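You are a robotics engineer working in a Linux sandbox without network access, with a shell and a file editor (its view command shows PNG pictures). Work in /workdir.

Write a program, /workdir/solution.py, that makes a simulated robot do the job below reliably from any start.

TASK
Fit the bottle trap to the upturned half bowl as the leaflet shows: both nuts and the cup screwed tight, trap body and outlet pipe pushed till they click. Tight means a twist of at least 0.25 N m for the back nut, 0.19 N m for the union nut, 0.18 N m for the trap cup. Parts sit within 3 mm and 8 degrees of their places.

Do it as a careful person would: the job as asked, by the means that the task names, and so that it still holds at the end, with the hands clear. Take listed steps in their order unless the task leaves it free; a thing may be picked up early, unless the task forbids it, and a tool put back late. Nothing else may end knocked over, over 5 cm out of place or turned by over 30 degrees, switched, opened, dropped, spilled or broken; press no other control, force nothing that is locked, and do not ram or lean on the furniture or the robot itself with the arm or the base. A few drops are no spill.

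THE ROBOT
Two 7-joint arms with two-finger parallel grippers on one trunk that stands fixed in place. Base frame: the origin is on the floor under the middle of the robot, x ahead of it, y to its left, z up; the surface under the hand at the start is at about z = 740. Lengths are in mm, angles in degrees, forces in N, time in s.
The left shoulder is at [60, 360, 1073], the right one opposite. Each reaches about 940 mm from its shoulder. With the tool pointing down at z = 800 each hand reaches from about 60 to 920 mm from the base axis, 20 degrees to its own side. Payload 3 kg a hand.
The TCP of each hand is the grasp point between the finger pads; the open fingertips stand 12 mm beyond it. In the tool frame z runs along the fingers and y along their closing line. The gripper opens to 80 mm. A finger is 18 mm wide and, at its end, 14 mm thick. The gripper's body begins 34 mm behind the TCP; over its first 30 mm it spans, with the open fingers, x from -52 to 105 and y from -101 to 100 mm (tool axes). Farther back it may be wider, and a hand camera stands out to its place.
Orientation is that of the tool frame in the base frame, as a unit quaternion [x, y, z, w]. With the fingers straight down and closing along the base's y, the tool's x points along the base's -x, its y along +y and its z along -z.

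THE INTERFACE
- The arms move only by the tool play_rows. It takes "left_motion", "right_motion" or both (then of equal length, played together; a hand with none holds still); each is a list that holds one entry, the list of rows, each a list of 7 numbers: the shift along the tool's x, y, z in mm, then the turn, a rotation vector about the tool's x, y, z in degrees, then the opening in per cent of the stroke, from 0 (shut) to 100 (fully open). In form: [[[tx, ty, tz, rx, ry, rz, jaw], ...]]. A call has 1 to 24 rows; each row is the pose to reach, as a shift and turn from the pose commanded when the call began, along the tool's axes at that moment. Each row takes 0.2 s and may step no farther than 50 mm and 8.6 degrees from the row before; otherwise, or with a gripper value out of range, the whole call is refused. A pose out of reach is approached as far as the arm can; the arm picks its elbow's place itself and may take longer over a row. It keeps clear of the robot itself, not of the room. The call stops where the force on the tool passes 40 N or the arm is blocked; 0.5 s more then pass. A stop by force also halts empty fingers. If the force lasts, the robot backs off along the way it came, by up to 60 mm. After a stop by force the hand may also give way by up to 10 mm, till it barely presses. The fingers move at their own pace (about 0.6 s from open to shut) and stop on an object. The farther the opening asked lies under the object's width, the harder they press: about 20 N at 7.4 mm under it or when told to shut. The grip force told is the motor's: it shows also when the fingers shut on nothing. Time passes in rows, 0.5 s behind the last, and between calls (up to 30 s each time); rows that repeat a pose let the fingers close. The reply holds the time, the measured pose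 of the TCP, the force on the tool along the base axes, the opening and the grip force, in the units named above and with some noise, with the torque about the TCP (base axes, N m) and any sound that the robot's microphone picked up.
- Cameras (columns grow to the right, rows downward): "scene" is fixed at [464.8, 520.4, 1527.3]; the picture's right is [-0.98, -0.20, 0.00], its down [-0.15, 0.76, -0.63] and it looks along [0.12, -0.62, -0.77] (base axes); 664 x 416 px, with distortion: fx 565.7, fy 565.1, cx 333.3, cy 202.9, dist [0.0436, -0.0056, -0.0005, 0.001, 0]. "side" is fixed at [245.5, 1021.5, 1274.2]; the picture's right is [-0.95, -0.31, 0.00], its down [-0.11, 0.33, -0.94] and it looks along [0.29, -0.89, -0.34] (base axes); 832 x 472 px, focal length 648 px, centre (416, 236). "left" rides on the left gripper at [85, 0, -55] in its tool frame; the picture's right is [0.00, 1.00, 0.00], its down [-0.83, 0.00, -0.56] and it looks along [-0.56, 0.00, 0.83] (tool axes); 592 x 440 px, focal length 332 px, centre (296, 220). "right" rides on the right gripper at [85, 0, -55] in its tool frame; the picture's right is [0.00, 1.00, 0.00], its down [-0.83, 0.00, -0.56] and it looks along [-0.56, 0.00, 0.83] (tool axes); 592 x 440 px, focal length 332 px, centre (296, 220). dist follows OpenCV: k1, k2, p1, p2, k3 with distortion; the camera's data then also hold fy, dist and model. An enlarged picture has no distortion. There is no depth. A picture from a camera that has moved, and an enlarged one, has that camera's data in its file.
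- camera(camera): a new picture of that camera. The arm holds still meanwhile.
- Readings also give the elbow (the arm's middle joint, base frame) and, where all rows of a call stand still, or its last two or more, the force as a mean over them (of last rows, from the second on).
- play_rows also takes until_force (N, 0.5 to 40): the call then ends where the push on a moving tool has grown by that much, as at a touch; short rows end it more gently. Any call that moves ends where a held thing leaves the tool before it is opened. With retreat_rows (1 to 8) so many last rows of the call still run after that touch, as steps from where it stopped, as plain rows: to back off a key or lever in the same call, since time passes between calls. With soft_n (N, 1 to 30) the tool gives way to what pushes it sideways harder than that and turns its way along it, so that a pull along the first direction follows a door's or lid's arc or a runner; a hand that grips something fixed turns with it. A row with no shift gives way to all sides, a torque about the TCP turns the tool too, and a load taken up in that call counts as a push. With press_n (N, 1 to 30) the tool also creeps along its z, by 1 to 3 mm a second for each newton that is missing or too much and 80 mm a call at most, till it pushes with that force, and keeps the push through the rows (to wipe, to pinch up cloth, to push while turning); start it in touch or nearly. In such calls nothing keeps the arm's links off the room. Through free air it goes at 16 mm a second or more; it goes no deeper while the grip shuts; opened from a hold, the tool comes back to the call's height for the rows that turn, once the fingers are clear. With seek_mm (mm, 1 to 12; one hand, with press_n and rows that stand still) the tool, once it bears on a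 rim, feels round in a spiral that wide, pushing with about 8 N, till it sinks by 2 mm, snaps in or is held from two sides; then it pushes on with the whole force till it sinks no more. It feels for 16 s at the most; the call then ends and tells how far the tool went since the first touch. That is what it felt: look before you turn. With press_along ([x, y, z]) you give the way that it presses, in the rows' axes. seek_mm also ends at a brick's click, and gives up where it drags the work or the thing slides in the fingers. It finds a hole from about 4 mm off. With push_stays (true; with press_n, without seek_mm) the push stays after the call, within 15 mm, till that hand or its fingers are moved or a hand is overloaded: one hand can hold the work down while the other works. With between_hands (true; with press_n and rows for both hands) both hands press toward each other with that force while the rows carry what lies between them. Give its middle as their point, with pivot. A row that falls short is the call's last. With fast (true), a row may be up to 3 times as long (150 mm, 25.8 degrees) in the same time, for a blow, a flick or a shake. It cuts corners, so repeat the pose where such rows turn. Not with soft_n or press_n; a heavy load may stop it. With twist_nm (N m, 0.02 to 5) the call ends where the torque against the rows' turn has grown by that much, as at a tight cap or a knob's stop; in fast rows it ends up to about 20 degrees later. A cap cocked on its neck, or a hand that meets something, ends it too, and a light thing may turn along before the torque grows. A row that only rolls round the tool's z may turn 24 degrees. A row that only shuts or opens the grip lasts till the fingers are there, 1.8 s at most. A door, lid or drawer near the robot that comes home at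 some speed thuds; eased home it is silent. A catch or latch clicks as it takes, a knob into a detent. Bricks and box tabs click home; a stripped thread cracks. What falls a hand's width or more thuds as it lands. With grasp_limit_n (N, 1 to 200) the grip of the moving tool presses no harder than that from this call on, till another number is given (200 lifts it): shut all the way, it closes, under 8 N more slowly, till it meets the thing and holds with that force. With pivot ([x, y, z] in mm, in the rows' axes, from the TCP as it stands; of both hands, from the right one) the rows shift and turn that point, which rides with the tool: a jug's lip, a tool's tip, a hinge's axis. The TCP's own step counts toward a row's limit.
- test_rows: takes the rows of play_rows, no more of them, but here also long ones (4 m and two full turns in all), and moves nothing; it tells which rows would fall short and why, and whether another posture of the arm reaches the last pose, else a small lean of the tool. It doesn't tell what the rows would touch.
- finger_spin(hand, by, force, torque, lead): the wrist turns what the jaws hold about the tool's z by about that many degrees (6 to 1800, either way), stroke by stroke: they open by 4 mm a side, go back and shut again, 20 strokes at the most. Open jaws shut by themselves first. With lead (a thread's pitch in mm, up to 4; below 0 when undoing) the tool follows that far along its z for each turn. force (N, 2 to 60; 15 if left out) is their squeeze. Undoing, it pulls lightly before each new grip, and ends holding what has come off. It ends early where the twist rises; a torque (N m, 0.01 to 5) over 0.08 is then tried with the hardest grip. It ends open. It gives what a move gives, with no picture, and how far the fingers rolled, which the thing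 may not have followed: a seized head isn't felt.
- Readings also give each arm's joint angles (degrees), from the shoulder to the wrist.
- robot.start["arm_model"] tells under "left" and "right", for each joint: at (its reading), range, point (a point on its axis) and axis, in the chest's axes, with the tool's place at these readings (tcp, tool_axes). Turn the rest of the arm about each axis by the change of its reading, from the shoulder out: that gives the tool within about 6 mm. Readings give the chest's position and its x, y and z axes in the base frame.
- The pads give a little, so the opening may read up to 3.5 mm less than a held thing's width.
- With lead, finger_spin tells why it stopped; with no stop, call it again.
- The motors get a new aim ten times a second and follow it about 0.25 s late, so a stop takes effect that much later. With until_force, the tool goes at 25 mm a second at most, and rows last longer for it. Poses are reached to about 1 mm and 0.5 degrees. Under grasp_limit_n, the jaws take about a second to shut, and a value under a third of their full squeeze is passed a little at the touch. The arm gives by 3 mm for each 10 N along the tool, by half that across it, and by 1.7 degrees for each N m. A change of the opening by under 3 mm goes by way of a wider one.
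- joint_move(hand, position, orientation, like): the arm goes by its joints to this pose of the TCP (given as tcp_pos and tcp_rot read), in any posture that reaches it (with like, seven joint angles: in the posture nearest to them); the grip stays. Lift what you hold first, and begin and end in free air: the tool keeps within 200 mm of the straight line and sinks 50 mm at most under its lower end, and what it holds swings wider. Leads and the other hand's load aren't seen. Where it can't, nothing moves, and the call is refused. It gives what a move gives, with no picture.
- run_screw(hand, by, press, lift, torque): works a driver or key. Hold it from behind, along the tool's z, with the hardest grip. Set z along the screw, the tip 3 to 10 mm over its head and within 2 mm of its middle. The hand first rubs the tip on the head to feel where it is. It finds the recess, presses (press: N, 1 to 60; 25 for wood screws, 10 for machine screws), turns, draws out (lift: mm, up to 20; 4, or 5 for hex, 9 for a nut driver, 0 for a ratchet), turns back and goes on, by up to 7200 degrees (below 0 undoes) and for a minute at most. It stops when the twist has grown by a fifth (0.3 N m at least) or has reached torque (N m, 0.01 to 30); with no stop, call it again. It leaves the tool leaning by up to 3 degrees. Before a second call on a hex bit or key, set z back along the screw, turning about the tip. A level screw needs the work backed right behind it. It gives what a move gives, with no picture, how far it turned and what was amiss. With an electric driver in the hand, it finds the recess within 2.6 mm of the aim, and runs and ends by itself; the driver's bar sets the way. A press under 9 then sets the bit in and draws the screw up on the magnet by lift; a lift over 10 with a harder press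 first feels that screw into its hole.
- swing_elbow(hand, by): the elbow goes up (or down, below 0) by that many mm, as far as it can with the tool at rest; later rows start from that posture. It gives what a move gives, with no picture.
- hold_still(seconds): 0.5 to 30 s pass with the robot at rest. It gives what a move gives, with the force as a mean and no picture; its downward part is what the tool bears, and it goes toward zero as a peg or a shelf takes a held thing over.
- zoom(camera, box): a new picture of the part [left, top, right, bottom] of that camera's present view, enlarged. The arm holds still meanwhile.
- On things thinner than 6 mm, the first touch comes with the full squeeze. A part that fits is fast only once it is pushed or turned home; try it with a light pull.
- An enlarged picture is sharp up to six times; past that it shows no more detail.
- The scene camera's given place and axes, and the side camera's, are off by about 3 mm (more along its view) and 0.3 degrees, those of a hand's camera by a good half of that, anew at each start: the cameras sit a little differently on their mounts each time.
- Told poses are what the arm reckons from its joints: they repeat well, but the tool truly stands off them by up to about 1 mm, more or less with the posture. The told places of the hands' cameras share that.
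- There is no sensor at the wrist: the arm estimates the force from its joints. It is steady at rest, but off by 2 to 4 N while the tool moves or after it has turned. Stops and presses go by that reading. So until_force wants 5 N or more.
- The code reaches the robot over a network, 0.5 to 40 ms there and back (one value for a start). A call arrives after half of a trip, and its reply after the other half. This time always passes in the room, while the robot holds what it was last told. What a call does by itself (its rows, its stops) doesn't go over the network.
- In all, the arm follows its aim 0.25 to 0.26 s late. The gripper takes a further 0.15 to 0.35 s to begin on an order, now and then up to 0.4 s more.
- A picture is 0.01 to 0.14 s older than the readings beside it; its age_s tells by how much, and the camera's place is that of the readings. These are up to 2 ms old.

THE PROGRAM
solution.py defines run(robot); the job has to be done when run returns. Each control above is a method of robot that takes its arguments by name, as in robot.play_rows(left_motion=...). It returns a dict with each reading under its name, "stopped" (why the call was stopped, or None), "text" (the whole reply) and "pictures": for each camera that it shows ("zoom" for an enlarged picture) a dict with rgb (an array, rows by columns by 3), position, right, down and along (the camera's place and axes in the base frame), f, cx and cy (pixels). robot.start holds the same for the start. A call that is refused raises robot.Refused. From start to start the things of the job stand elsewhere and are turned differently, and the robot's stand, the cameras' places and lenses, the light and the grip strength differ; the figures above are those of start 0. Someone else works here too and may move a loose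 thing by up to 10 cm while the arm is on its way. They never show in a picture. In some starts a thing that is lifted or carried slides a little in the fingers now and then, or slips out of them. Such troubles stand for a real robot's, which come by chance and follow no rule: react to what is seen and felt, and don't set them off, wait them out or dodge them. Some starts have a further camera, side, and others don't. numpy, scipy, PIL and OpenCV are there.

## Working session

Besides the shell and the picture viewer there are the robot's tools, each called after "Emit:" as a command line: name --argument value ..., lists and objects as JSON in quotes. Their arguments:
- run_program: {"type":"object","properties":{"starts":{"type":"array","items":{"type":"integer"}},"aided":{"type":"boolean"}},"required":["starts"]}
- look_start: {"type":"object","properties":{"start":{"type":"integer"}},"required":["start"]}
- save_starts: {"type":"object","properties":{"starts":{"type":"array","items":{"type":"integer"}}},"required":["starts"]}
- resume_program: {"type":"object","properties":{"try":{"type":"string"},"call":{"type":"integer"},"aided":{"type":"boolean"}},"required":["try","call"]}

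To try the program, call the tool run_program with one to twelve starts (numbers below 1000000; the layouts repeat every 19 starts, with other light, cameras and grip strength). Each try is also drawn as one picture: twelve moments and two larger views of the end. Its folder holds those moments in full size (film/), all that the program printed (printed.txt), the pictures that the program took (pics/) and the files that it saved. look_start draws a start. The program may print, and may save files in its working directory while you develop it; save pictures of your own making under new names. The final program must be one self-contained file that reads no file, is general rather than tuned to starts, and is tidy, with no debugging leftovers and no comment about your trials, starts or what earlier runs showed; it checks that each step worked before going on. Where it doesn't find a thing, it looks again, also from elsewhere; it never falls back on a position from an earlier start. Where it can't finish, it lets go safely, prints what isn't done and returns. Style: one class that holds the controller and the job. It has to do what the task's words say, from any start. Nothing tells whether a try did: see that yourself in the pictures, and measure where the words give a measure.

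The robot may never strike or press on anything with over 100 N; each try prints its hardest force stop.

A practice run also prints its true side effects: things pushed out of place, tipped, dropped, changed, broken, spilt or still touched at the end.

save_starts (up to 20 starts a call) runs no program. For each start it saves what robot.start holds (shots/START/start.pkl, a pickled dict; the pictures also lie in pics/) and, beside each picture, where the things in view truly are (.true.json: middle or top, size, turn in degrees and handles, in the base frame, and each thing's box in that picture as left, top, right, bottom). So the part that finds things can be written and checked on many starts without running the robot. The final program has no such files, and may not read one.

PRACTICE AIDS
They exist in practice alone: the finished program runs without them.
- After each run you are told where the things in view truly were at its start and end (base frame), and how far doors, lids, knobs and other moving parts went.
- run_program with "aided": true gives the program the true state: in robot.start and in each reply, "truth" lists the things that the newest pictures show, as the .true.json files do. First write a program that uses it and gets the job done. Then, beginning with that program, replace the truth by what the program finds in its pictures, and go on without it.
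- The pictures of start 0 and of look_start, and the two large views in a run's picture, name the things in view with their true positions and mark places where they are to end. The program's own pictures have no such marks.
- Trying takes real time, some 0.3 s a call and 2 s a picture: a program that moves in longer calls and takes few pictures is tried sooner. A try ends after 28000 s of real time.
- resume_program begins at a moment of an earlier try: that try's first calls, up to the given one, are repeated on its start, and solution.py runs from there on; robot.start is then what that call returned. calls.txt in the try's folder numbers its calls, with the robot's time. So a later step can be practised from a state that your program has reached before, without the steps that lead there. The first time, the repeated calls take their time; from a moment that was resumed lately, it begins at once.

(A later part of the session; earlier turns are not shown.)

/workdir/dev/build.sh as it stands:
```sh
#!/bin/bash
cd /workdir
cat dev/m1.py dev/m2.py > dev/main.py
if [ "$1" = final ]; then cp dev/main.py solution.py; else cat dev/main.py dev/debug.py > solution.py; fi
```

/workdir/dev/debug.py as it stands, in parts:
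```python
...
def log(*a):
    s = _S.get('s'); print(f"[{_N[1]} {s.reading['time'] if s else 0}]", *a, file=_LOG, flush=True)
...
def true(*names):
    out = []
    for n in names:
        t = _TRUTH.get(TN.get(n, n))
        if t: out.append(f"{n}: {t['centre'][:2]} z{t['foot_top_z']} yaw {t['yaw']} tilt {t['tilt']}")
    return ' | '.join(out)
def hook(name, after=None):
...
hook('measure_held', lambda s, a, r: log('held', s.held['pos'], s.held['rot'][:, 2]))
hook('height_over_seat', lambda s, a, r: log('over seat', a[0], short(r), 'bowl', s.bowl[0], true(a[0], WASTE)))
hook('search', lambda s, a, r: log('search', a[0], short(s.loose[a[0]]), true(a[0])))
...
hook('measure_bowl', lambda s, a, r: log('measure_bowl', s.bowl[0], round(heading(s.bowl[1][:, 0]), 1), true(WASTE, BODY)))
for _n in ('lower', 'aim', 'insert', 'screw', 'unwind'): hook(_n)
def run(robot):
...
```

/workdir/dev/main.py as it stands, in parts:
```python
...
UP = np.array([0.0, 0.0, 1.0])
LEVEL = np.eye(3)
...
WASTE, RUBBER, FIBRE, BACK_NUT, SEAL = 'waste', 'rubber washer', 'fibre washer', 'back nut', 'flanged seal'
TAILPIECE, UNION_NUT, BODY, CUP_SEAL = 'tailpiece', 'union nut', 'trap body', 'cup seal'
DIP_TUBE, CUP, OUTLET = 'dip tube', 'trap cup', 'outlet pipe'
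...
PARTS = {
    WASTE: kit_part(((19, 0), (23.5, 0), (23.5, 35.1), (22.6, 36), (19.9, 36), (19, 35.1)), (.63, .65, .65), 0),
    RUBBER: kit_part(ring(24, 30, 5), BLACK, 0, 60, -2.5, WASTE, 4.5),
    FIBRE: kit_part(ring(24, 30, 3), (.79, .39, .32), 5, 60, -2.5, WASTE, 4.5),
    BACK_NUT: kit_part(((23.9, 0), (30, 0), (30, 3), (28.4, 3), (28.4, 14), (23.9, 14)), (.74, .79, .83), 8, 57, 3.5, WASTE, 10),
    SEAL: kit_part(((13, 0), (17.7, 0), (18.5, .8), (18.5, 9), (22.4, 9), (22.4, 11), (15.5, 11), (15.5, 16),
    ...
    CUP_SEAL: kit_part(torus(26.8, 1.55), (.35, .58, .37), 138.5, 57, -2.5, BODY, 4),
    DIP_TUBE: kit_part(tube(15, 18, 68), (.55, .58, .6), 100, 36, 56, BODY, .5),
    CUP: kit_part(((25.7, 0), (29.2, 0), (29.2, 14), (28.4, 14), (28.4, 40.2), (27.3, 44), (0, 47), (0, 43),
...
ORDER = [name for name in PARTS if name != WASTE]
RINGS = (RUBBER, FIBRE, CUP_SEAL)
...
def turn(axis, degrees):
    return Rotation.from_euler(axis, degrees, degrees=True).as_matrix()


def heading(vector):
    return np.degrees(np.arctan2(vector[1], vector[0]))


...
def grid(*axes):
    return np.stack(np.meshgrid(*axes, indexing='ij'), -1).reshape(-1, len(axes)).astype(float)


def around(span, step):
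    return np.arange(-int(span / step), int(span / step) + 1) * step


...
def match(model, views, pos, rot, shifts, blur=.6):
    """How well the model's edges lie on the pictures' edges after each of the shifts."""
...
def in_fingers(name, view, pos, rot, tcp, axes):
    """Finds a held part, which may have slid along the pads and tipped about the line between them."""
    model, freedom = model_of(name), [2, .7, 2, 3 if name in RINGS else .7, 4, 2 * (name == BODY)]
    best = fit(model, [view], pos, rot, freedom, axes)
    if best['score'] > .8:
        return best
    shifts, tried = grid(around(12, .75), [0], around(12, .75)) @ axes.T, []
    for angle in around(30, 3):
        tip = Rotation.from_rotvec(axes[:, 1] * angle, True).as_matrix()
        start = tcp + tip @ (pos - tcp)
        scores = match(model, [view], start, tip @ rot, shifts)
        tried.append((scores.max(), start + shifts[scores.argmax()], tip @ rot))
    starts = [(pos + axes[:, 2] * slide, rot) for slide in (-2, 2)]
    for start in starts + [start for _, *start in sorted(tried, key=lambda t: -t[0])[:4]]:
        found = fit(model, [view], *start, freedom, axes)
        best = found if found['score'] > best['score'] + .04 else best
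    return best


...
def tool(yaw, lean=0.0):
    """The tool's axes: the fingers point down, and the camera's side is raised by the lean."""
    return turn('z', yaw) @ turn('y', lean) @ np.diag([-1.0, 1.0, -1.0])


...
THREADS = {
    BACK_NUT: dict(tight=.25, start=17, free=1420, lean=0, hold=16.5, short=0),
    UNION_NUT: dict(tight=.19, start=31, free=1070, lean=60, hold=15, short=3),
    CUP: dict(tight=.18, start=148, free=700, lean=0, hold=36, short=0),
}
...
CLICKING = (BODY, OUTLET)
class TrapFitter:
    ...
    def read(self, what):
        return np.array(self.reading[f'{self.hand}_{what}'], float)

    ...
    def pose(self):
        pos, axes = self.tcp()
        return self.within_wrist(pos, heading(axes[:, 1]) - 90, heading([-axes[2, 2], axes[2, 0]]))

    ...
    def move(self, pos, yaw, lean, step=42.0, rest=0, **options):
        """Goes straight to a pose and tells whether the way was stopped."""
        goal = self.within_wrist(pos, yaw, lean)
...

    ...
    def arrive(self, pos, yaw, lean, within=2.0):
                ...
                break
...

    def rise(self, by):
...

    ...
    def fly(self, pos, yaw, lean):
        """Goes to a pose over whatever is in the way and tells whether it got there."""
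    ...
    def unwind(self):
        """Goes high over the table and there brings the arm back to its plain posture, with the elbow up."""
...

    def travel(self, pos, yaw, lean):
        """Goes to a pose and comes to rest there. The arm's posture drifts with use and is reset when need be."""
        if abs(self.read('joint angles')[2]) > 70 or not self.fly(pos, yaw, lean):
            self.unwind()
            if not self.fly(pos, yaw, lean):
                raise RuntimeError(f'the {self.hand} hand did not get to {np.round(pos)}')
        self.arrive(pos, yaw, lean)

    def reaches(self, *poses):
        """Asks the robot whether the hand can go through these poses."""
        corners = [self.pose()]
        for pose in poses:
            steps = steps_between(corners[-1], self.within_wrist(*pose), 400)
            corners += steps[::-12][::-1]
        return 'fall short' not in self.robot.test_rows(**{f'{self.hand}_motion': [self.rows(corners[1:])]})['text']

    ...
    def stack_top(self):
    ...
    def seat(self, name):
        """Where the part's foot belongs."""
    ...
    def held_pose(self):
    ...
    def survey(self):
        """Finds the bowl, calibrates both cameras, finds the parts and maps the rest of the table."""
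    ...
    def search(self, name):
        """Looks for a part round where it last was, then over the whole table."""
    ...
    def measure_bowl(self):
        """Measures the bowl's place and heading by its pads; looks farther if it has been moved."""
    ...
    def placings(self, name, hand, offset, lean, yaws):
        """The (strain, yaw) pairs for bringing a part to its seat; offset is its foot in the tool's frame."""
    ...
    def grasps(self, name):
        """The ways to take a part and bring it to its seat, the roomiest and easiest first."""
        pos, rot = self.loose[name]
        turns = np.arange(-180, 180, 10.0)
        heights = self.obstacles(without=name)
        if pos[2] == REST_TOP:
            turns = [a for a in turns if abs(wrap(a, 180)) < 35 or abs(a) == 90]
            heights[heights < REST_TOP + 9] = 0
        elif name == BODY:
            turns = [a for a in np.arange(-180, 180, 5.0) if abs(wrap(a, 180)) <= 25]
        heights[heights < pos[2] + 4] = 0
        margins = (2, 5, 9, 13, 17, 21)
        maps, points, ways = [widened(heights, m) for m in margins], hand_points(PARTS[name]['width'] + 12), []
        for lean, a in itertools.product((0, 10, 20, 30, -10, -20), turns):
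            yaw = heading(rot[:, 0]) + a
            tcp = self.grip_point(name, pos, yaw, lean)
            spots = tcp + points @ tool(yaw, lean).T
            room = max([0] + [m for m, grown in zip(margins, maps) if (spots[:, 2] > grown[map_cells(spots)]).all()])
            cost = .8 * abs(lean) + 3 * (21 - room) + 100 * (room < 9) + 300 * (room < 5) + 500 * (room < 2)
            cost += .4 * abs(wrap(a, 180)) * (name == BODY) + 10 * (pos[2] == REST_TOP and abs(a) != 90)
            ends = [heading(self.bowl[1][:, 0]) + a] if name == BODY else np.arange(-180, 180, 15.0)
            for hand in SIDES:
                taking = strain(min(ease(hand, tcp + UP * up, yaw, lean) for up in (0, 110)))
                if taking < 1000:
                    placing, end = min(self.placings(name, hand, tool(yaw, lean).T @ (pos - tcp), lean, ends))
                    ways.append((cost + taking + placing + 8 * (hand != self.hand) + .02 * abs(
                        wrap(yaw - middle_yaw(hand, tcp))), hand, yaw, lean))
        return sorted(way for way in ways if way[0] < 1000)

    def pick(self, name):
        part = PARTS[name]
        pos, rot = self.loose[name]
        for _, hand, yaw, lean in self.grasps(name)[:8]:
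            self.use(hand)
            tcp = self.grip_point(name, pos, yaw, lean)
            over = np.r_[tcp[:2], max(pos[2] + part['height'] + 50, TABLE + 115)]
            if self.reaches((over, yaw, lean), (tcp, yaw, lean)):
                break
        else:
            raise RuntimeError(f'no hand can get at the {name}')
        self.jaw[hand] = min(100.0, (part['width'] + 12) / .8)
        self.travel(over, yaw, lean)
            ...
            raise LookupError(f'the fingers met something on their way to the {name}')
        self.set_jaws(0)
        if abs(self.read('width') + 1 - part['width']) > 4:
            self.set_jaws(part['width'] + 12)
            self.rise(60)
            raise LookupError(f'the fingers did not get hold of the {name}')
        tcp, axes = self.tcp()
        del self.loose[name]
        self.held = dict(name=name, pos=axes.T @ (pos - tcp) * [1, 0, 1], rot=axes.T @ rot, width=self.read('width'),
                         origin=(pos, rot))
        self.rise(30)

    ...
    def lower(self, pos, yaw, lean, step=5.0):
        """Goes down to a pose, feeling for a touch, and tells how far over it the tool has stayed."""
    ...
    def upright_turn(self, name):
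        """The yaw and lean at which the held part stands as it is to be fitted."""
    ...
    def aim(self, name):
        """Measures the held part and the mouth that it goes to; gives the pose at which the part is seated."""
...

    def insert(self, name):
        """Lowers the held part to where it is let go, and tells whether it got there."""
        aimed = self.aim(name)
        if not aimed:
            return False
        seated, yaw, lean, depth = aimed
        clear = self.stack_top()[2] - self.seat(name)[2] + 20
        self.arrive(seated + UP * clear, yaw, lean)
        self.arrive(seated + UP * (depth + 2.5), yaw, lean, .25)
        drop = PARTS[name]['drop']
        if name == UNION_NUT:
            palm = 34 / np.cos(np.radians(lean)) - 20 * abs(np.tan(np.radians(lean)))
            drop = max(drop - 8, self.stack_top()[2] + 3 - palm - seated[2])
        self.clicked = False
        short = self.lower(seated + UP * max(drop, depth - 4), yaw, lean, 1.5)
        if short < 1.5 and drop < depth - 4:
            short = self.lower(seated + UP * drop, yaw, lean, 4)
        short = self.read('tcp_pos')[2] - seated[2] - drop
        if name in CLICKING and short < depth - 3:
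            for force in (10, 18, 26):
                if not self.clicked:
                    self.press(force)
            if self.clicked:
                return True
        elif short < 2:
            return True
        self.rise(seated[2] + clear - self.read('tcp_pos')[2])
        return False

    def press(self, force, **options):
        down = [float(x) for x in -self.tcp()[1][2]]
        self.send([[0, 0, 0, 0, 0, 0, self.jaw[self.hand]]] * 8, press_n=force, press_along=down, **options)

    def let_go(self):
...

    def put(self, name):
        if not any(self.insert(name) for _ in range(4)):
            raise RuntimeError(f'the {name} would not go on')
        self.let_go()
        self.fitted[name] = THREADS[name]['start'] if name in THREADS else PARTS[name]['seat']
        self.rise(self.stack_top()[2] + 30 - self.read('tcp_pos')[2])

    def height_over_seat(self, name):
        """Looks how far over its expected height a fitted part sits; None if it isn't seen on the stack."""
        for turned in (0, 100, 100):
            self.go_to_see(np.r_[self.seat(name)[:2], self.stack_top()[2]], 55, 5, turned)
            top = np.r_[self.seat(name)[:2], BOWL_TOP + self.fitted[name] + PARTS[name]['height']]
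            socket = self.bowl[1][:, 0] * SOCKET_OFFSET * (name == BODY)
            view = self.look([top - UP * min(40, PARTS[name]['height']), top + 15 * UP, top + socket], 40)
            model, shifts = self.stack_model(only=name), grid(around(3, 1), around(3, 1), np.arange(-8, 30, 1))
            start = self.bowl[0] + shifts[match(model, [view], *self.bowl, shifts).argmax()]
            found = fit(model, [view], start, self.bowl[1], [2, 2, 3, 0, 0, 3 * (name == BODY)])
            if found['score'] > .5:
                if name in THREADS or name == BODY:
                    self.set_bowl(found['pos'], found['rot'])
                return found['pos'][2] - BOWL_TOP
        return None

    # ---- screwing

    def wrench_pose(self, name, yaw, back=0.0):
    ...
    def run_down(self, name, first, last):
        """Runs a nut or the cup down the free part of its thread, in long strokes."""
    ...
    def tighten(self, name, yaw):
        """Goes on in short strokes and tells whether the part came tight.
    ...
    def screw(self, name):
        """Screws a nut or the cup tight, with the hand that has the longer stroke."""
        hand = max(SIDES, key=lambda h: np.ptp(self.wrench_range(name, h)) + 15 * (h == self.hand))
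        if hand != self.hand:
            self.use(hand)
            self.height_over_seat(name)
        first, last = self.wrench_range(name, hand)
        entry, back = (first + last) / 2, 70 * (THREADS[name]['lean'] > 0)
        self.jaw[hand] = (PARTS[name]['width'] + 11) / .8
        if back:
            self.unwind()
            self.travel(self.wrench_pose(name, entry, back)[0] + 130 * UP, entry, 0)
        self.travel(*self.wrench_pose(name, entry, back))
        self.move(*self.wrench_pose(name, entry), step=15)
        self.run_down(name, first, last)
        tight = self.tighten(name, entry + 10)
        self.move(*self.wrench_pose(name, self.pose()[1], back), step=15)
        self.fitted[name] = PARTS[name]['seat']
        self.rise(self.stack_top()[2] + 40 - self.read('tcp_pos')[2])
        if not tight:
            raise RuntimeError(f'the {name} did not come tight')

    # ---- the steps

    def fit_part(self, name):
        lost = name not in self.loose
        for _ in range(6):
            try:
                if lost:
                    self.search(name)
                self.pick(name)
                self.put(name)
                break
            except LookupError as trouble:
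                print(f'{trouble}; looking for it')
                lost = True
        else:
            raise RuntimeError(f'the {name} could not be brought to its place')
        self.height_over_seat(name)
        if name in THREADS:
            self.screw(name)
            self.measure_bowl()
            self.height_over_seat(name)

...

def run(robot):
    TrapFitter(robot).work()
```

```bash
cd /workdir; python - <<'E'
p='dev/m1.py'; t=open(p).read()
t=t.replace("(.55, .58, .6), 100, 36, 56, BODY, .5)","(.55, .58, .6), 104.5, 36, 56, BODY, .5)")
old=t[t.index("    shifts, tried = grid(around(12, .75)"):t.index("    starts = [(pos + axes[:, 2] * slide, rot)")]
new='''    shifts, tried = grid(around(12, .75), [0], around(12, .75)) @ axes.T, []
    for angle, roll in itertools.product(around(30, 3), around(6 * (name == BODY), 3)):
        tip = Rotation.from_rotvec(axes[:, 1] * angle, True).as_matrix()
        start, turned = tcp + tip @ (pos - tcp), tip @ rot @ turn('z', roll)
        scores = match(model, [view], start, turned, shifts)
        tried.append((scores.max(), start + shifts[scores.argmax()], turned))
'''
t=t.replace(old,new).replace('''"""Finds a held part, which may have slid along the pads and tipped about the line between them."""''','''"""Finds a held part, which may have slid or rolled along the pads and tipped about the line between them."""''')
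open(p,'w').write(t)

p='dev/m2.py'; t=open(p).read()
old=t[t.index("    def travel(self, pos, yaw, lean):"):t.index("    def reaches(self")]
new='''    def contorted(self):
        shoulder_turn, _, arm_roll = self.read('joint angles')[:3]
        return abs(shoulder_turn) > 140 or abs(arm_roll) > 70

    def travel(self, pos, yaw, lean):
        """Goes to a pose and comes to rest there. The arm's posture drifts with use and is reset when need be."""
        if self.contorted() or not self.fly(pos, yaw, lean) or (self.contorted() and lean < 45):
            self.unwind()
            if not self.fly(pos, yaw, lean):
                raise RuntimeError(f'the {self.hand} hand did not get to {np.round(pos)}')
        self.arrive(pos, yaw, lean)

'''
t=t.replace(old,new)

t=t.replace('''    def pick(self, name):
        part = PARTS[name]
        pos, rot = self.loose[name]
        for _, hand, yaw, lean in self.grasps(name)[:8]:
''','''    def pick(self, name, attempt):
        """Takes a standing part; each new attempt passes over more of the grasps that were thought best."""
        part, ways = PARTS[name], self.grasps(name)
        pos, rot = self.loose[name]
        for _, hand, yaw, lean in ways[min(2 * attempt, len(ways) // 2):][:8]:
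''')
t=t.replace('''                    placing, end = min(self.placings(name, hand, tool(yaw, lean).T @ (pos - tcp), lean, ends))
''','''                    placing, _ = min(self.placings(name, hand, tool(yaw, lean).T @ (pos - tcp), lean, ends))
''')
t=t.replace('''width=self.read('width'),
                         origin=(pos, rot))''','''width=self.read('width'),
                         origin=pos, yaw=yaw)''')

old=t[t.index("    def insert(self, name):"):t.index("    def press(self")]
new='''    def insert(self, name, feel):
        """Lowers the held part to where it is let go, feeling for the mouth if asked; tells whether it got there."""
        aimed = self.aim(name)
        if not aimed:
            return False
        seated, yaw, lean, depth = aimed
        clear = self.stack_top()[2] - self.seat(name)[2] + 20
        self.arrive(seated + UP * clear, yaw, lean)
        self.arrive(seated + UP * (depth + 2.5), yaw, lean, .25)
        drop = PARTS[name]['drop'] + 9 * abs(np.sin(np.radians(lean))) * (PARTS[name]['tips'] < 10)
        if name == UNION_NUT:
            palm = 34 / np.cos(np.radians(lean)) - 20 * abs(np.tan(np.radians(lean)))
            drop = max(drop - 8, self.stack_top()[2] + 3 - palm - seated[2])
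        self.clicked = False
        short = self.lower(seated + UP * max(drop, depth - 4), yaw, lean, 1.5)
        if short >= 1.5 and feel and name not in RINGS:
            self.press(8, seek_mm=3)
            seated = np.r_[self.read('tcp_pos')[:2], seated[2]]
            short = self.read('tcp_pos')[2] - seated[2] - max(drop, depth - 4)
        if short < 1.5 and self.read('tcp_pos')[2] > seated[2] + drop + 1:
            self.lower(seated + UP * drop, yaw, lean, 4)
        short = self.read('tcp_pos')[2] - seated[2] - drop
        if name in CLICKING and short < depth - 3:
            for force in (10, 18, 26):
                if not self.clicked:
                    self.press(force)
            if self.clicked:
                return True
        elif short < 2.5:
            return True
        self.rise(seated[2] + clear - self.read('tcp_pos')[2])
        return False

'''
t=t.replace(old,new)

old=t[t.index("    def put(self, name):"):t.index("    def height_over_seat")]
new='''    def put(self, name):
        """Puts the held part on the stack and sees that it sits there."""
        if not any(self.insert(name, feel=attempt > 1) for attempt in range(4)):
            raise RuntimeError(f'the {name} would not go on')
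        self.let_go()
        self.fitted[name] = THREADS[name]['start'] if name in THREADS else PARTS[name]['seat']
        self.rise(self.stack_top()[2] + 30 - self.read('tcp_pos')[2])
        high = self.height_over_seat(name)
        if name not in CLICKING and (high is None or high > 4.5):
            self.loose[name] = self.bowl[0] + UP * (self.fitted.pop(name) + (high or 0)), LEVEL
            raise (LookupError if high is None else RuntimeError)(f'the {name} does not sit in its place')

    def put_back(self):
        """Stands the held part where it was taken from."""
        name, pos, yaw = self.held['name'], self.held['origin'], self.held['yaw']
        lean = self.upright_turn(name)[1]
        tcp = pos - tool(yaw, lean) @ self.held['pos']
        self.travel(tcp + 30 * UP, yaw, lean)
        self.lower(tcp, yaw, lean, 3)
        self.loose[name] = pos, turn('z', heading(self.held_pose()[1][:, 0]))
        self.let_go()
        self.rise(80)

'''
t=t.replace(old,new)

old=t[t.index("    def fit_part(self, name):"):t.index("def run(robot):")]
new='''    def bring(self, name):
        """Brings a part to its place, and starts afresh where that goes wrong."""
        lost, setbacks = name not in self.loose, 0
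        for _ in range(8):
            try:
                if lost:
                    self.search(name)
                self.pick(name, setbacks)
                return self.put(name)
            except LookupError as trouble:
                print(f'Looking again: {trouble}.')
                lost = True
            except (RuntimeError, self.robot.Refused) as trouble:
                lost, setbacks = False, setbacks + 1
                if setbacks > 3 or name in self.fitted or (name not in self.loose and not self.held):
                    raise
                print(f'Trying again: {trouble}.')
                if self.held:
                    self.put_back()
                self.unwind()
        raise RuntimeError(f'the {name} could not be brought to its place')

    def fit_part(self, name):
        self.bring(name)
        if name in THREADS:
            self.screw(name)
            self.measure_bowl()
            self.height_over_seat(name)

    def stand_down(self):
        """Leaves the hand empty and clear of the work."""
        for step in (lambda: self.held and self.put_back(), self.park):
            try:
                step()
            except (RuntimeError, LookupError, self.robot.Refused) as trouble:
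                print(f'While standing down: {trouble}.')

    def work(self):
        try:
            self.survey()
            for name in ORDER:
                self.fit_part(name)
                self.done.append(name)
        except (RuntimeError, LookupError, self.robot.Refused) as trouble:
            print(f'Stopped: {trouble}. Not done: {", ".join(name for name in ORDER if name not in self.done)}.')
        self.stand_down()


'''
t=t.replace(old,new)

old=t[t.index("        self.run_down(name, first, last)\n"):t.index("        if not tight:\n")]
new='''        try:
            self.run_down(name, first, last)
            tight = self.tighten(name, entry + 10)
        finally:
            self.move(*self.wrench_pose(name, self.pose()[1], back), step=15)
            self.rise(self.stack_top()[2] + 40 - self.read('tcp_pos')[2])
        self.fitted[name] = PARTS[name]['seat']
'''
t=t.replace(old,new)
open(p,'w').write(t)
p='dev/debug.py'; t=open(p).read()
t=t.replace("hook('height_over_seat', lambda s, a, r: log('over seat', a[0], short(r), 'bowl', s.bowl[0], true(a[0], WASTE)))","hook('height_over_seat', lambda s, a, r: log('over seat', a[0], short(r), 'bowl', s.bowl[0], true(a[0], WASTE, *[BODY] * (a[0] in (CUP, OUTLET)))))")
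t=t.replace("'screw', 'unwind')","'screw', 'unwind', 'put_back', 'tighten')")
open(p,'w').write(t)
E
dev/build.sh; python -c "import ast;ast.parse(open('/workdir/solution.py').read())"; python -m pyflakes dev/main.py 2>/dev/null; nproc
```

```text
2
```

Emit:
run_program --starts '[49,50,51,52,53,54,55,56,57,58,59,60]' --aided true

```text
start 49: the simulator could not run this start; take another

start 50: the program ran to its end; ended at 1920 s after 1168 calls; force stops 0; side effects: none; picture: runs/044_start50/film.png
truly, at the start (base frame, mm): upturned half bowl middle [648.0, -41.0, 793.0], turned -80.0 degrees; rubber washer middle [539.0, 155.0, 751.0], turned -88.0 degrees; fibre washer middle [629.0, 157.0, 750.0], turned -88.0 degrees; flanged seal middle [418.0, -18.0, 748.0], turned -112.0 degrees; flanged tailpiece middle [738.0, -199.0, 771.0], turned 64.0 degrees; dip tube middle [544.0, -206.0, 774.0], turned -64.0 degrees; cup seal middle [719.0, 160.0, 751.0], turned -88.0 degrees; back nut middle [396.0, 120.0, 747.0], turned -86.0 degrees; union nut middle [750.0, -306.0, 751.0], turned -83.0 degrees; trap body middle [635.0, -261.0, 777.0], turned -95.0 degrees; trap cup middle [505.0, -305.0, 764.0], turned -66.0 degrees; outlet pipe middle [460.0, -123.0, 777.0], turned 164.0 degrees; blue filter cartridge middle [595.0, 262.0, 782.0], turned -90.0 degrees; washer rest middle [629.0, 157.0, 744.0], turned -88.0 degrees; white filter cartridge middle [685.0, 262.0, 782.0], turned -90.0 degrees; outlet elbow middle [570.0, 342.0, 763.0], turned -90.0 degrees
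truly, at the end (base frame, mm): upturned half bowl middle [642.0, -38.0, 793.0], turned 75.0 degrees; rubber washer middle [641.0, -38.0, 812.0], turned 67.0 degrees; fibre washer middle [642.0, -38.0, 816.0], turned 28.0 degrees; flanged seal middle [642.0, -38.0, 845.0], turned 103.0 degrees; flanged tailpiece middle [642.0, -38.0, 879.0], turned -55.0 degrees; dip tube middle [642.0, -38.0, 949.0], turned -65.0 degrees; cup seal middle [642.0, -38.0, 950.0], turned 99.0 degrees; back nut middle [642.0, -38.0, 825.0], turned 55.0 degrees; union nut middle [642.0, -38.0, 844.0], turned 3.0 degrees; trap body middle [635.0, -61.0, 924.0], turned -105.0 degrees; trap cup middle [642.0, -38.0, 975.0], turned 100.0 degrees; outlet pipe middle [627.0, -93.0, 982.0], turned 164.0 degrees; fine filter middle [457.0, -405.0, 769.0], turned -90.0 degrees; spray arm middle [460.0, -605.0, 750.0], turned -90.0 degrees; blue nozzle middle [537.0, -515.0, 747.0], turned -90.0 degrees; orange nozzle middle [537.0, -575.0, 749.0], turned -90.0 degrees
done 11 time 1920.1

start 51: the program ran to its end; ended at 1710 s after 1000 calls; force stops 0; side effects: none; picture: runs/044_start51/film.png
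truly, at the start (base frame, mm): upturned half bowl middle [638.0, 49.0, 793.0], turned -93.0 degrees; rubber washer middle [525.0, 224.0, 751.0], turned -83.0 degrees; fibre washer middle [614.0, 235.0, 750.0], turned -83.0 degrees; flanged seal middle [441.0, 155.0, 748.0], turned -177.0 degrees; flanged tailpiece middle [770.0, -130.0, 771.0], turned 154.0 degrees; dip tube middle [451.0, 68.0, 774.0], turned -53.0 degrees; cup seal middle [704.0, 246.0, 751.0], turned -83.0 degrees; back nut middle [429.0, 249.0, 747.0], turned -25.0 degrees; union nut middle [430.0, -206.0, 751.0], turned -58.0 degrees; trap body middle [675.0, -122.0, 777.0], turned 71.0 degrees; trap cup middle [460.0, -120.0, 764.0], turned 3.0 degrees; outlet pipe middle [533.0, -183.0, 777.0], turned -3.0 degrees; blue filter cartridge middle [595.0, 362.0, 782.0], turned -90.0 degrees; white filter cartridge middle [685.0, 362.0, 782.0], turned -90.0 degrees; washer rest middle [614.0, 235.0, 744.0], turned -83.0 degrees; outlet elbow middle [570.0, 442.0, 763.0], turned -90.0 degrees
truly, at the end (base frame, mm): upturned half bowl middle [633.0, 55.0, 793.0], turned -147.0 degrees; rubber washer middle [633.0, 54.0, 812.0], turned -138.0 degrees; fibre washer middle [633.0, 55.0, 816.0], turned -138.0 degrees; flanged seal middle [633.0, 54.0, 845.0], turned 140.0 degrees; flanged tailpiece middle [633.0, 54.0, 879.0], turned 117.0 degrees; dip tube middle [633.0, 54.0, 949.0], turned -77.0 degrees; cup seal middle [633.0, 54.0, 950.0], turned -77.0 degrees; back nut middle [633.0, 55.0, 825.0], turned -92.0 degrees; union nut middle [633.0, 55.0, 844.0], turned 171.0 degrees; trap body middle [610.0, 50.0, 924.0], turned -169.0 degrees; trap cup middle [633.0, 54.0, 975.0], turned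 147.0 degrees; outlet pipe middle [534.0, -183.0, 777.0], turned -3.0 degrees; spray arm middle [460.0, -505.0, 750.0], turned -90.0 degrees; blue nozzle middle [537.0, -535.0, 747.0], turned -90.0 degrees; orange nozzle middle [537.0, -475.0, 749.0], turned -90.0 degrees; bridge link middle [570.0, 516.0, 763.0], turned -90.0 degrees
Trying again: the outlet pipe would not go on.
Trying again: the outlet pipe would not go on.
Trying again: the outlet pipe would not go on.
Stopped: the outlet pipe would not go on. Not done: outlet pipe.
done 10 time 1710.4

start 52: the simulator could not run this start; take another

start 53: the program ran to its end; ended at 1078 s after 585 calls; force stops 0; side effects: none; picture: runs/044_start53/film.png
truly, at the start (base frame, mm): upturned half bowl middle [622.0, -164.0, 793.0], turned -92.0 degrees; rubber washer middle [540.0, 48.0, 751.0], turned -88.0 degrees; fibre washer middle [630.0, 51.0, 750.0], turned -88.0 degrees; flanged seal middle [542.0, -28.0, 748.0], turned -104.0 degrees; flanged tailpiece middle [751.0, -305.0, 771.0], turned -79.0 degrees; dip tube middle [557.0, -395.0, 774.0], turned -165.0 degrees; cup seal middle [720.0, 55.0, 751.0], turned -88.0 degrees; back nut middle [440.0, -12.0, 747.0], turned -180.0 degrees; union nut middle [748.0, -382.0, 751.0], turned -92.0 degrees; trap body middle [647.0, -357.0, 777.0], turned -97.0 degrees; trap cup middle [458.0, -392.0, 764.0], turned 86.0 degrees; outlet pipe middle [442.0, -278.0, 777.0], turned 102.0 degrees; blue filter cartridge middle [595.0, 162.0, 782.0], turned -90.0 degrees; washer rest middle [630.0, 51.0, 744.0], turned -88.0 degrees; outlet elbow middle [570.0, 243.0, 763.0], turned -90.0 degrees; white filter cartridge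 middle [685.0, 162.0, 782.0], turned -90.0 degrees
truly, at the end (base frame, mm): upturned half bowl middle [619.0, -162.0, 793.0], turned -158.0 degrees; rubber washer middle [619.0, -163.0, 812.0], turned 147.0 degrees; fibre washer middle [619.0, -162.0, 816.0], turned -154.0 degrees; flanged seal middle [619.0, -163.0, 845.0], turned -156.0 degrees; flanged tailpiece middle [618.0, -163.0, 879.0], turned -134.0 degrees; dip tube middle [557.0, -395.0, 774.0], turned -165.0 degrees; cup seal middle [721.0, 55.0, 751.0], turned -88.0 degrees; back nut middle [619.0, -162.0, 825.0], turned 100.0 degrees; union nut middle [619.0, -162.0, 844.0], turned 125.0 degrees; trap body middle [647.0, -357.0, 777.0], turned -97.0 degrees; trap cup middle [458.0, -392.0, 764.0], turned 86.0 degrees; outlet pipe middle [442.0, -278.0, 777.0], turned 102.0 degrees; fine filter middle [457.0, -505.0, 769.0], turned -90.0 degrees; sump seal middle [555.0, -505.0, 751.0], turned -90.0 degrees; blue nozzle middle [537.0, -615.0, 747.0], turned -90.0 degrees; spray arm middle [460.0, -705.0, 750.0], turned -90.0 degrees
Stopped: the bowl was not found again. Not done: union nut, trap body, cup seal, dip tube, trap cup, outlet pipe.
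done 5 time 1078.0

start 54: the program ran to its end; ended at 1567 s after 902 calls; force stops 0; side effects: none; picture: runs/044_start54/film.png
truly, at the start (base frame, mm): upturned half bowl middle [610.0, -15.0, 793.0], turned -90.0 degrees; rubber washer middle [580.0, 200.0, 751.0], turned -89.0 degrees; fibre washer middle [670.0, 202.0, 750.0], turned -89.0 degrees; flanged seal middle [735.0, 119.0, 748.0], turned 113.0 degrees; flanged tailpiece middle [734.0, -165.0, 771.0], turned -88.0 degrees; dip tube middle [419.0, -32.0, 774.0], turned -26.0 degrees; cup seal middle [760.0, 204.0, 751.0], turned -89.0 degrees; back nut middle [440.0, 149.0, 747.0], turned 93.0 degrees; union nut middle [727.0, -247.0, 751.0], turned -91.0 degrees; trap body middle [654.0, -175.0, 777.0], turned -91.0 degrees; trap cup middle [515.0, -251.0, 764.0], turned 87.0 degrees; outlet pipe middle [564.0, -154.0, 777.0], turned 89.0 degrees; sump seal middle [555.0, -355.0, 751.0], turned -90.0 degrees; seal rest middle [555.0, -355.0, 744.0], turned -90.0 degrees; flat screen middle [695.0, -355.0, 750.0], turned -90.0 degrees; blue filter cartridge middle [595.0, 312.0, 782.0], turned -90.0 degrees
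truly, at the end (base frame, mm): upturned half bowl middle [605.0, -6.0, 793.0], turned -107.0 degrees; rubber washer middle [605.0, -7.0, 812.0], turned -106.0 degrees; fibre washer middle [605.0, -7.0, 816.0], turned -106.0 degrees; flanged tailpiece middle [605.0, -7.0, 879.0], turned -107.0 degrees; dip tube middle [605.0, -7.0, 949.0], turned -29.0 degrees; cup seal middle [605.0, -7.0, 950.0], turned -134.0 degrees; back nut middle [605.0, -6.0, 825.0], turned 67.0 degrees; union nut middle [605.0, -6.0, 844.0], turned 170.0 degrees; trap body middle [596.0, -29.0, 924.0], turned -111.0 degrees; trap cup middle [605.0, -7.0, 975.0], turned -105.0 degrees; outlet pipe middle [585.0, -60.0, 982.0], turned 89.0 degrees; spray arm middle [460.0, -555.0, 750.0], turned -90.0 degrees; fine filter middle [457.0, -355.0, 769.0], turned -90.0 degrees; orange nozzle middle [537.0, -525.0, 749.0], turned -90.0 degrees; pressure gauge middle [570.0, 545.0, 763.0], turned -90.0 degrees; blue nozzle middle [537.0, -465.0, 747.0], turned -90.0 degrees
done 11 time 1567.4

start 55: the simulator could not run this start; take another

start 56: the simulator could not run this start; take another

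start 57: the program ran to its end; ended at 1746 s after 1037 calls; force stops 0; side effects: none; picture: runs/044_start57/film.png
truly, at the start (base frame, mm): upturned half bowl middle [602.0, -74.0, 793.0], turned -88.0 degrees; rubber washer middle [631.0, 103.0, 751.0], turned -98.0 degrees; fibre washer middle [720.0, 91.0, 750.0], turned -98.0 degrees; flanged seal middle [521.0, 73.0, 748.0], turned -90.0 degrees; flanged tailpiece middle [801.0, -96.0, 771.0], turned 15.0 degrees; dip tube middle [421.0, -309.0, 774.0], turned -123.0 degrees; cup seal middle [809.0, 79.0, 751.0], turned -98.0 degrees; back nut middle [530.0, 151.0, 747.0], turned -100.0 degrees; union nut middle [806.0, -233.0, 751.0], turned -10.0 degrees; trap body middle [616.0, -279.0, 777.0], turned -85.0 degrees; trap cup middle [523.0, -265.0, 764.0], turned -5.0 degrees; outlet pipe middle [426.0, -233.0, 777.0], turned -80.0 degrees; blue filter cartridge middle [595.0, 262.0, 782.0], turned -90.0 degrees; white filter cartridge middle [685.0, 262.0, 782.0], turned -90.0 degrees; outlet elbow middle [570.0, 342.0, 763.0], turned -90.0 degrees; end stopper middle [655.0, 330.0, 754.0], turned -90.0 degrees
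truly, at the end (base frame, mm): upturned half bowl middle [599.0, -65.0, 793.0], turned -144.0 degrees; rubber washer middle [599.0, -65.0, 812.0], turned -153.0 degrees; fibre washer middle [599.0, -65.0, 816.0], turned -154.0 degrees; flanged seal middle [599.0, -66.0, 845.0], turned -145.0 degrees; flanged tailpiece middle [599.0, -65.0, 879.0], turned -29.0 degrees; dip tube middle [599.0, -66.0, 949.0], turned -136.0 degrees; cup seal middle [599.0, -66.0, 950.0], turned -71.0 degrees; back nut middle [599.0, -65.0, 825.0], turned -169.0 degrees; union nut middle [599.0, -65.0, 844.0], turned -148.0 degrees; trap body middle [577.0, -76.0, 924.0], turned -155.0 degrees; trap cup middle [599.0, -65.0, 975.0], turned 147.0 degrees; outlet pipe middle [547.0, -90.0, 982.0], turned -99.0 degrees; fine filter middle [457.0, -405.0, 769.0], turned -90.0 degrees; spray arm middle [460.0, -605.0, 750.0], turned -90.0 degrees; blue nozzle middle [537.0, -515.0, 747.0], turned -90.0 degrees; pressure gauge middle [570.0, 495.0, 763.0], turned -90.0 degrees
done 11 time 1746.4

start 58: the program ran to its end; ended at 274 s after 150 calls; force stops 0; side effects: none; picture: runs/044_start58/film.png
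truly, at the start (base frame, mm): upturned half bowl middle [640.0, 61.0, 793.0], turned -80.0 degrees; rubber washer middle [541.0, 254.0, 751.0], turned -92.0 degrees; fibre washer middle [631.0, 251.0, 750.0], turned -92.0 degrees; flanged seal middle [464.0, 250.0, 748.0], turned 71.0 degrees; flanged tailpiece middle [781.0, -104.0, 771.0], turned -83.0 degrees; dip tube middle [650.0, -120.0, 774.0], turned 122.0 degrees; cup seal middle [721.0, 247.0, 751.0], turned -92.0 degrees; back nut middle [424.0, 151.0, 747.0], turned 3.0 degrees; union nut middle [784.0, -187.0, 751.0], turned -35.0 degrees; trap body middle [621.0, -200.0, 777.0], turned 179.0 degrees; trap cup middle [472.0, -219.0, 764.0], turned -70.0 degrees; outlet pipe middle [433.0, -11.0, 777.0], turned 15.0 degrees; blue filter cartridge middle [595.0, 362.0, 782.0], turned -90.0 degrees; white filter cartridge middle [685.0, 362.0, 782.0], turned -90.0 degrees; sump seal middle [555.0, -305.0, 751.0], turned -90.0 degrees; outlet elbow middle [570.0, 442.0, 763.0], turned -90.0 degrees
truly, at the end (base frame, mm): upturned half bowl middle [640.0, 61.0, 793.0], turned -80.0 degrees; rubber washer middle [640.0, 61.0, 819.0], turned -92.0 degrees; fibre washer middle [631.0, 251.0, 750.0], turned -92.0 degrees; flanged seal middle [464.0, 250.0, 748.0], turned 71.0 degrees; flanged tailpiece middle [781.0, -104.0, 771.0], turned -83.0 degrees; dip tube middle [650.0, -120.0, 774.0], turned 122.0 degrees; cup seal middle [721.0, 247.0, 751.0], turned -92.0 degrees; back nut middle [424.0, 151.0, 747.0], turned 3.0 degrees; union nut middle [784.0, -187.0, 751.0], turned -35.0 degrees; trap body middle [621.0, -200.0, 777.0], turned 179.0 degrees; trap cup middle [472.0, -219.0, 764.0],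 turned -70.0 degrees; outlet pipe middle [433.0, -11.0, 777.0], turned 15.0 degrees; spray arm middle [460.0, -505.0, 750.0], turned -90.0 degrees; blue nozzle middle [537.0, -535.0, 747.0], turned -90.0 degrees; orange nozzle middle [537.0, -475.0, 749.0], turned -90.0 degrees; bridge link middle [570.0, 516.0, 763.0], turned -90.0 degrees
Trying again: the rubber washer does not sit in its place.
Looking again: the rubber washer is no longer where it was.
Stopped: the rubber washer was not found. Not done: rubber washer, fibre washer, back nut, flanged seal, tailpiece, union nut, trap body, cup seal, dip tube, trap cup, outlet pipe.
done 0 time 273.5

start 59: the program ran to its end; ended at 1351 s after 807 calls; force stops 1, the hardest at 40 N; side effects: none; picture: runs/044_start59/film.png
truly, at the start (base frame, mm): upturned half bowl middle [660.0, -15.0, 793.0], turned -90.0 degrees; rubber washer middle [580.0, 205.0, 751.0], turned -92.0 degrees; fibre washer middle [670.0, 202.0, 750.0], turned -92.0 degrees; flanged seal middle [470.0, -46.0, 748.0], turned 144.0 degrees; flanged tailpiece middle [467.0, -216.0, 771.0], turned -106.0 degrees; dip tube middle [513.0, -281.0, 774.0], turned 82.0 degrees; cup seal middle [760.0, 199.0, 751.0], turned -92.0 degrees; back nut middle [486.0, 175.0, 747.0], turned 30.0 degrees; union nut middle [796.0, -222.0, 751.0], turned 109.0 degrees; trap body middle [619.0, -153.0, 777.0], turned -5.0 degrees; trap cup middle [604.0, -261.0, 764.0], turned -105.0 degrees; outlet pipe middle [755.0, 125.0, 777.0], turned 111.0 degrees; blue filter cartridge middle [645.0, 312.0, 782.0], turned -90.0 degrees; sump seal middle [605.0, -355.0, 751.0], turned -90.0 degrees; fine filter middle [507.0, -355.0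, 769.0], turned -90.0 degrees; outlet elbow middle [620.0, 393.0, 763.0], turned -90.0 degrees
truly, at the end (base frame, mm): upturned half bowl middle [657.0, -7.0, 793.0], turned -111.0 degrees; rubber washer middle [656.0, -6.0, 812.0], turned -113.0 degrees; fibre washer middle [656.0, -7.0, 816.0], turned -154.0 degrees; flanged seal middle [656.0, -7.0, 845.0], turned 128.0 degrees; flanged tailpiece middle [656.0, -7.0, 879.0], turned -122.0 degrees; dip tube middle [513.0, -281.0, 774.0], turned 82.0 degrees; cup seal middle [760.0, 199.0, 751.0], turned -92.0 degrees; back nut middle [657.0, -7.0, 825.0], turned -2.0 degrees; union nut middle [657.0, -7.0, 844.0], turned 5.0 degrees; trap body middle [692.0, -194.0, 772.0], turned -10.0 degrees; trap cup middle [604.0, -261.0, 764.0], turned -105.0 degrees; outlet pipe middle [755.0, 125.0, 777.0], turned 111.0 degrees; spray arm middle [510.0, -555.0, 750.0], turned -90.0 degrees; fine filter middle [507.0, -355.0, 769.0], turned -90.0 degrees; orange nozzle middle [587.0, -525.0, 749.0], turned -90.0 degrees; blue nozzle middle [587.0, -465.0, 747.0], turned -90.0 degrees
Looking again: the trap body is no longer where it was.
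Stopped: the trap body was not found. Not done: trap body, cup seal, dip tube, trap cup, outlet pipe.
done 6 time 1351.3

start 60: the simulator could not run this start; take another
```

```bash
cd /workdir; for d in runs/044_*; do echo "$d: $(tr '\n' ' ' < $d/printed.txt | cut -c1-330)"; done
```

```text
runs/044_start49: 
runs/044_start50: done 11 time 1920.1 
runs/044_start51: Trying again: the outlet pipe would not go on. Trying again: the outlet pipe would not go on. Trying again: the outlet pipe would not go on. Stopped: the outlet pipe would not go on. Not done: outlet pipe. done 10 time 1710.4 
runs/044_start52: 
runs/044_start53: Stopped: the bowl was not found again. Not done: union nut, trap body, cup seal, dip tube, trap cup, outlet pipe. done 5 time 1078.0 
runs/044_start54: done 11 time 1567.4 
runs/044_start55: 
runs/044_start56: 
runs/044_start57: done 11 time 1746.4 
runs/044_start58: Trying again: the rubber washer does not sit in its place. Looking again: the rubber washer is no longer where it was. Stopped: the rubber washer was not found. Not done: rubber washer, fibre washer, back nut, flanged seal, tailpiece, union nut, trap body, cup seal, dip tube, trap cup, outlet pipe. done 0 time 273.5 
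runs/044_start59: Looking again: the trap body is no longer where it was. Stopped: the trap body was not found. Not done: trap body, cup seal, dip tube, trap cup, outlet pipe. done 6 time 1351.3 
runs/044_start60: 
```

```bash
cd /workdir; ls; ls dev; wc -l dev/m1.py dev/m2.py; ls -d tries/* 2>/dev/null | tail -20; cat dev/lg.sh
```

```text
__pycache__
dev
pics
runs
shots
solution.py
start0
tab.py
base.py
bench_head.py
build.sh
data.py
debug.py
det.py
exp1.py
exp10.py
exp2.py
exp3.py
exp3.sh
exp4.py
exp5.py
exp6.py
exp7.py
exp8.py
exp9.py
hm.py
hm2.py
k1.py
kin.py
lg.sh
m1.py
m2.py
main.py
mont.py
p1.py
p2.py
p3.py
p4.py
p5.py
proto.py
refit.py
resume.py
run1.py
run10.py
run11.py
run2.py
run3.py
run4.py
run5.py
run6.py
run7.py
run8.py
run9.py
shapes_try.py
strokes.py
strokes.sh
t_det.py
t_det2.py
v.png
v2.png
v3.png
vis.py
  487 dev/m1.py
  822 dev/m2.py
 1309 total
#!/bin/bash
# lg.sh run pattern
sed -e 's/ *\["[a-z]* joints allow[^"]*"\]//' -e 's/  */ /g' -e 's/ | waste: / |W /' -e 's/ z\[740.0, 846.0\]//' -e 's/\.0\([], ]\)/\1/g' runs/$1*/log.txt | grep -E "$2" | cut -c1-${3:-200}
```

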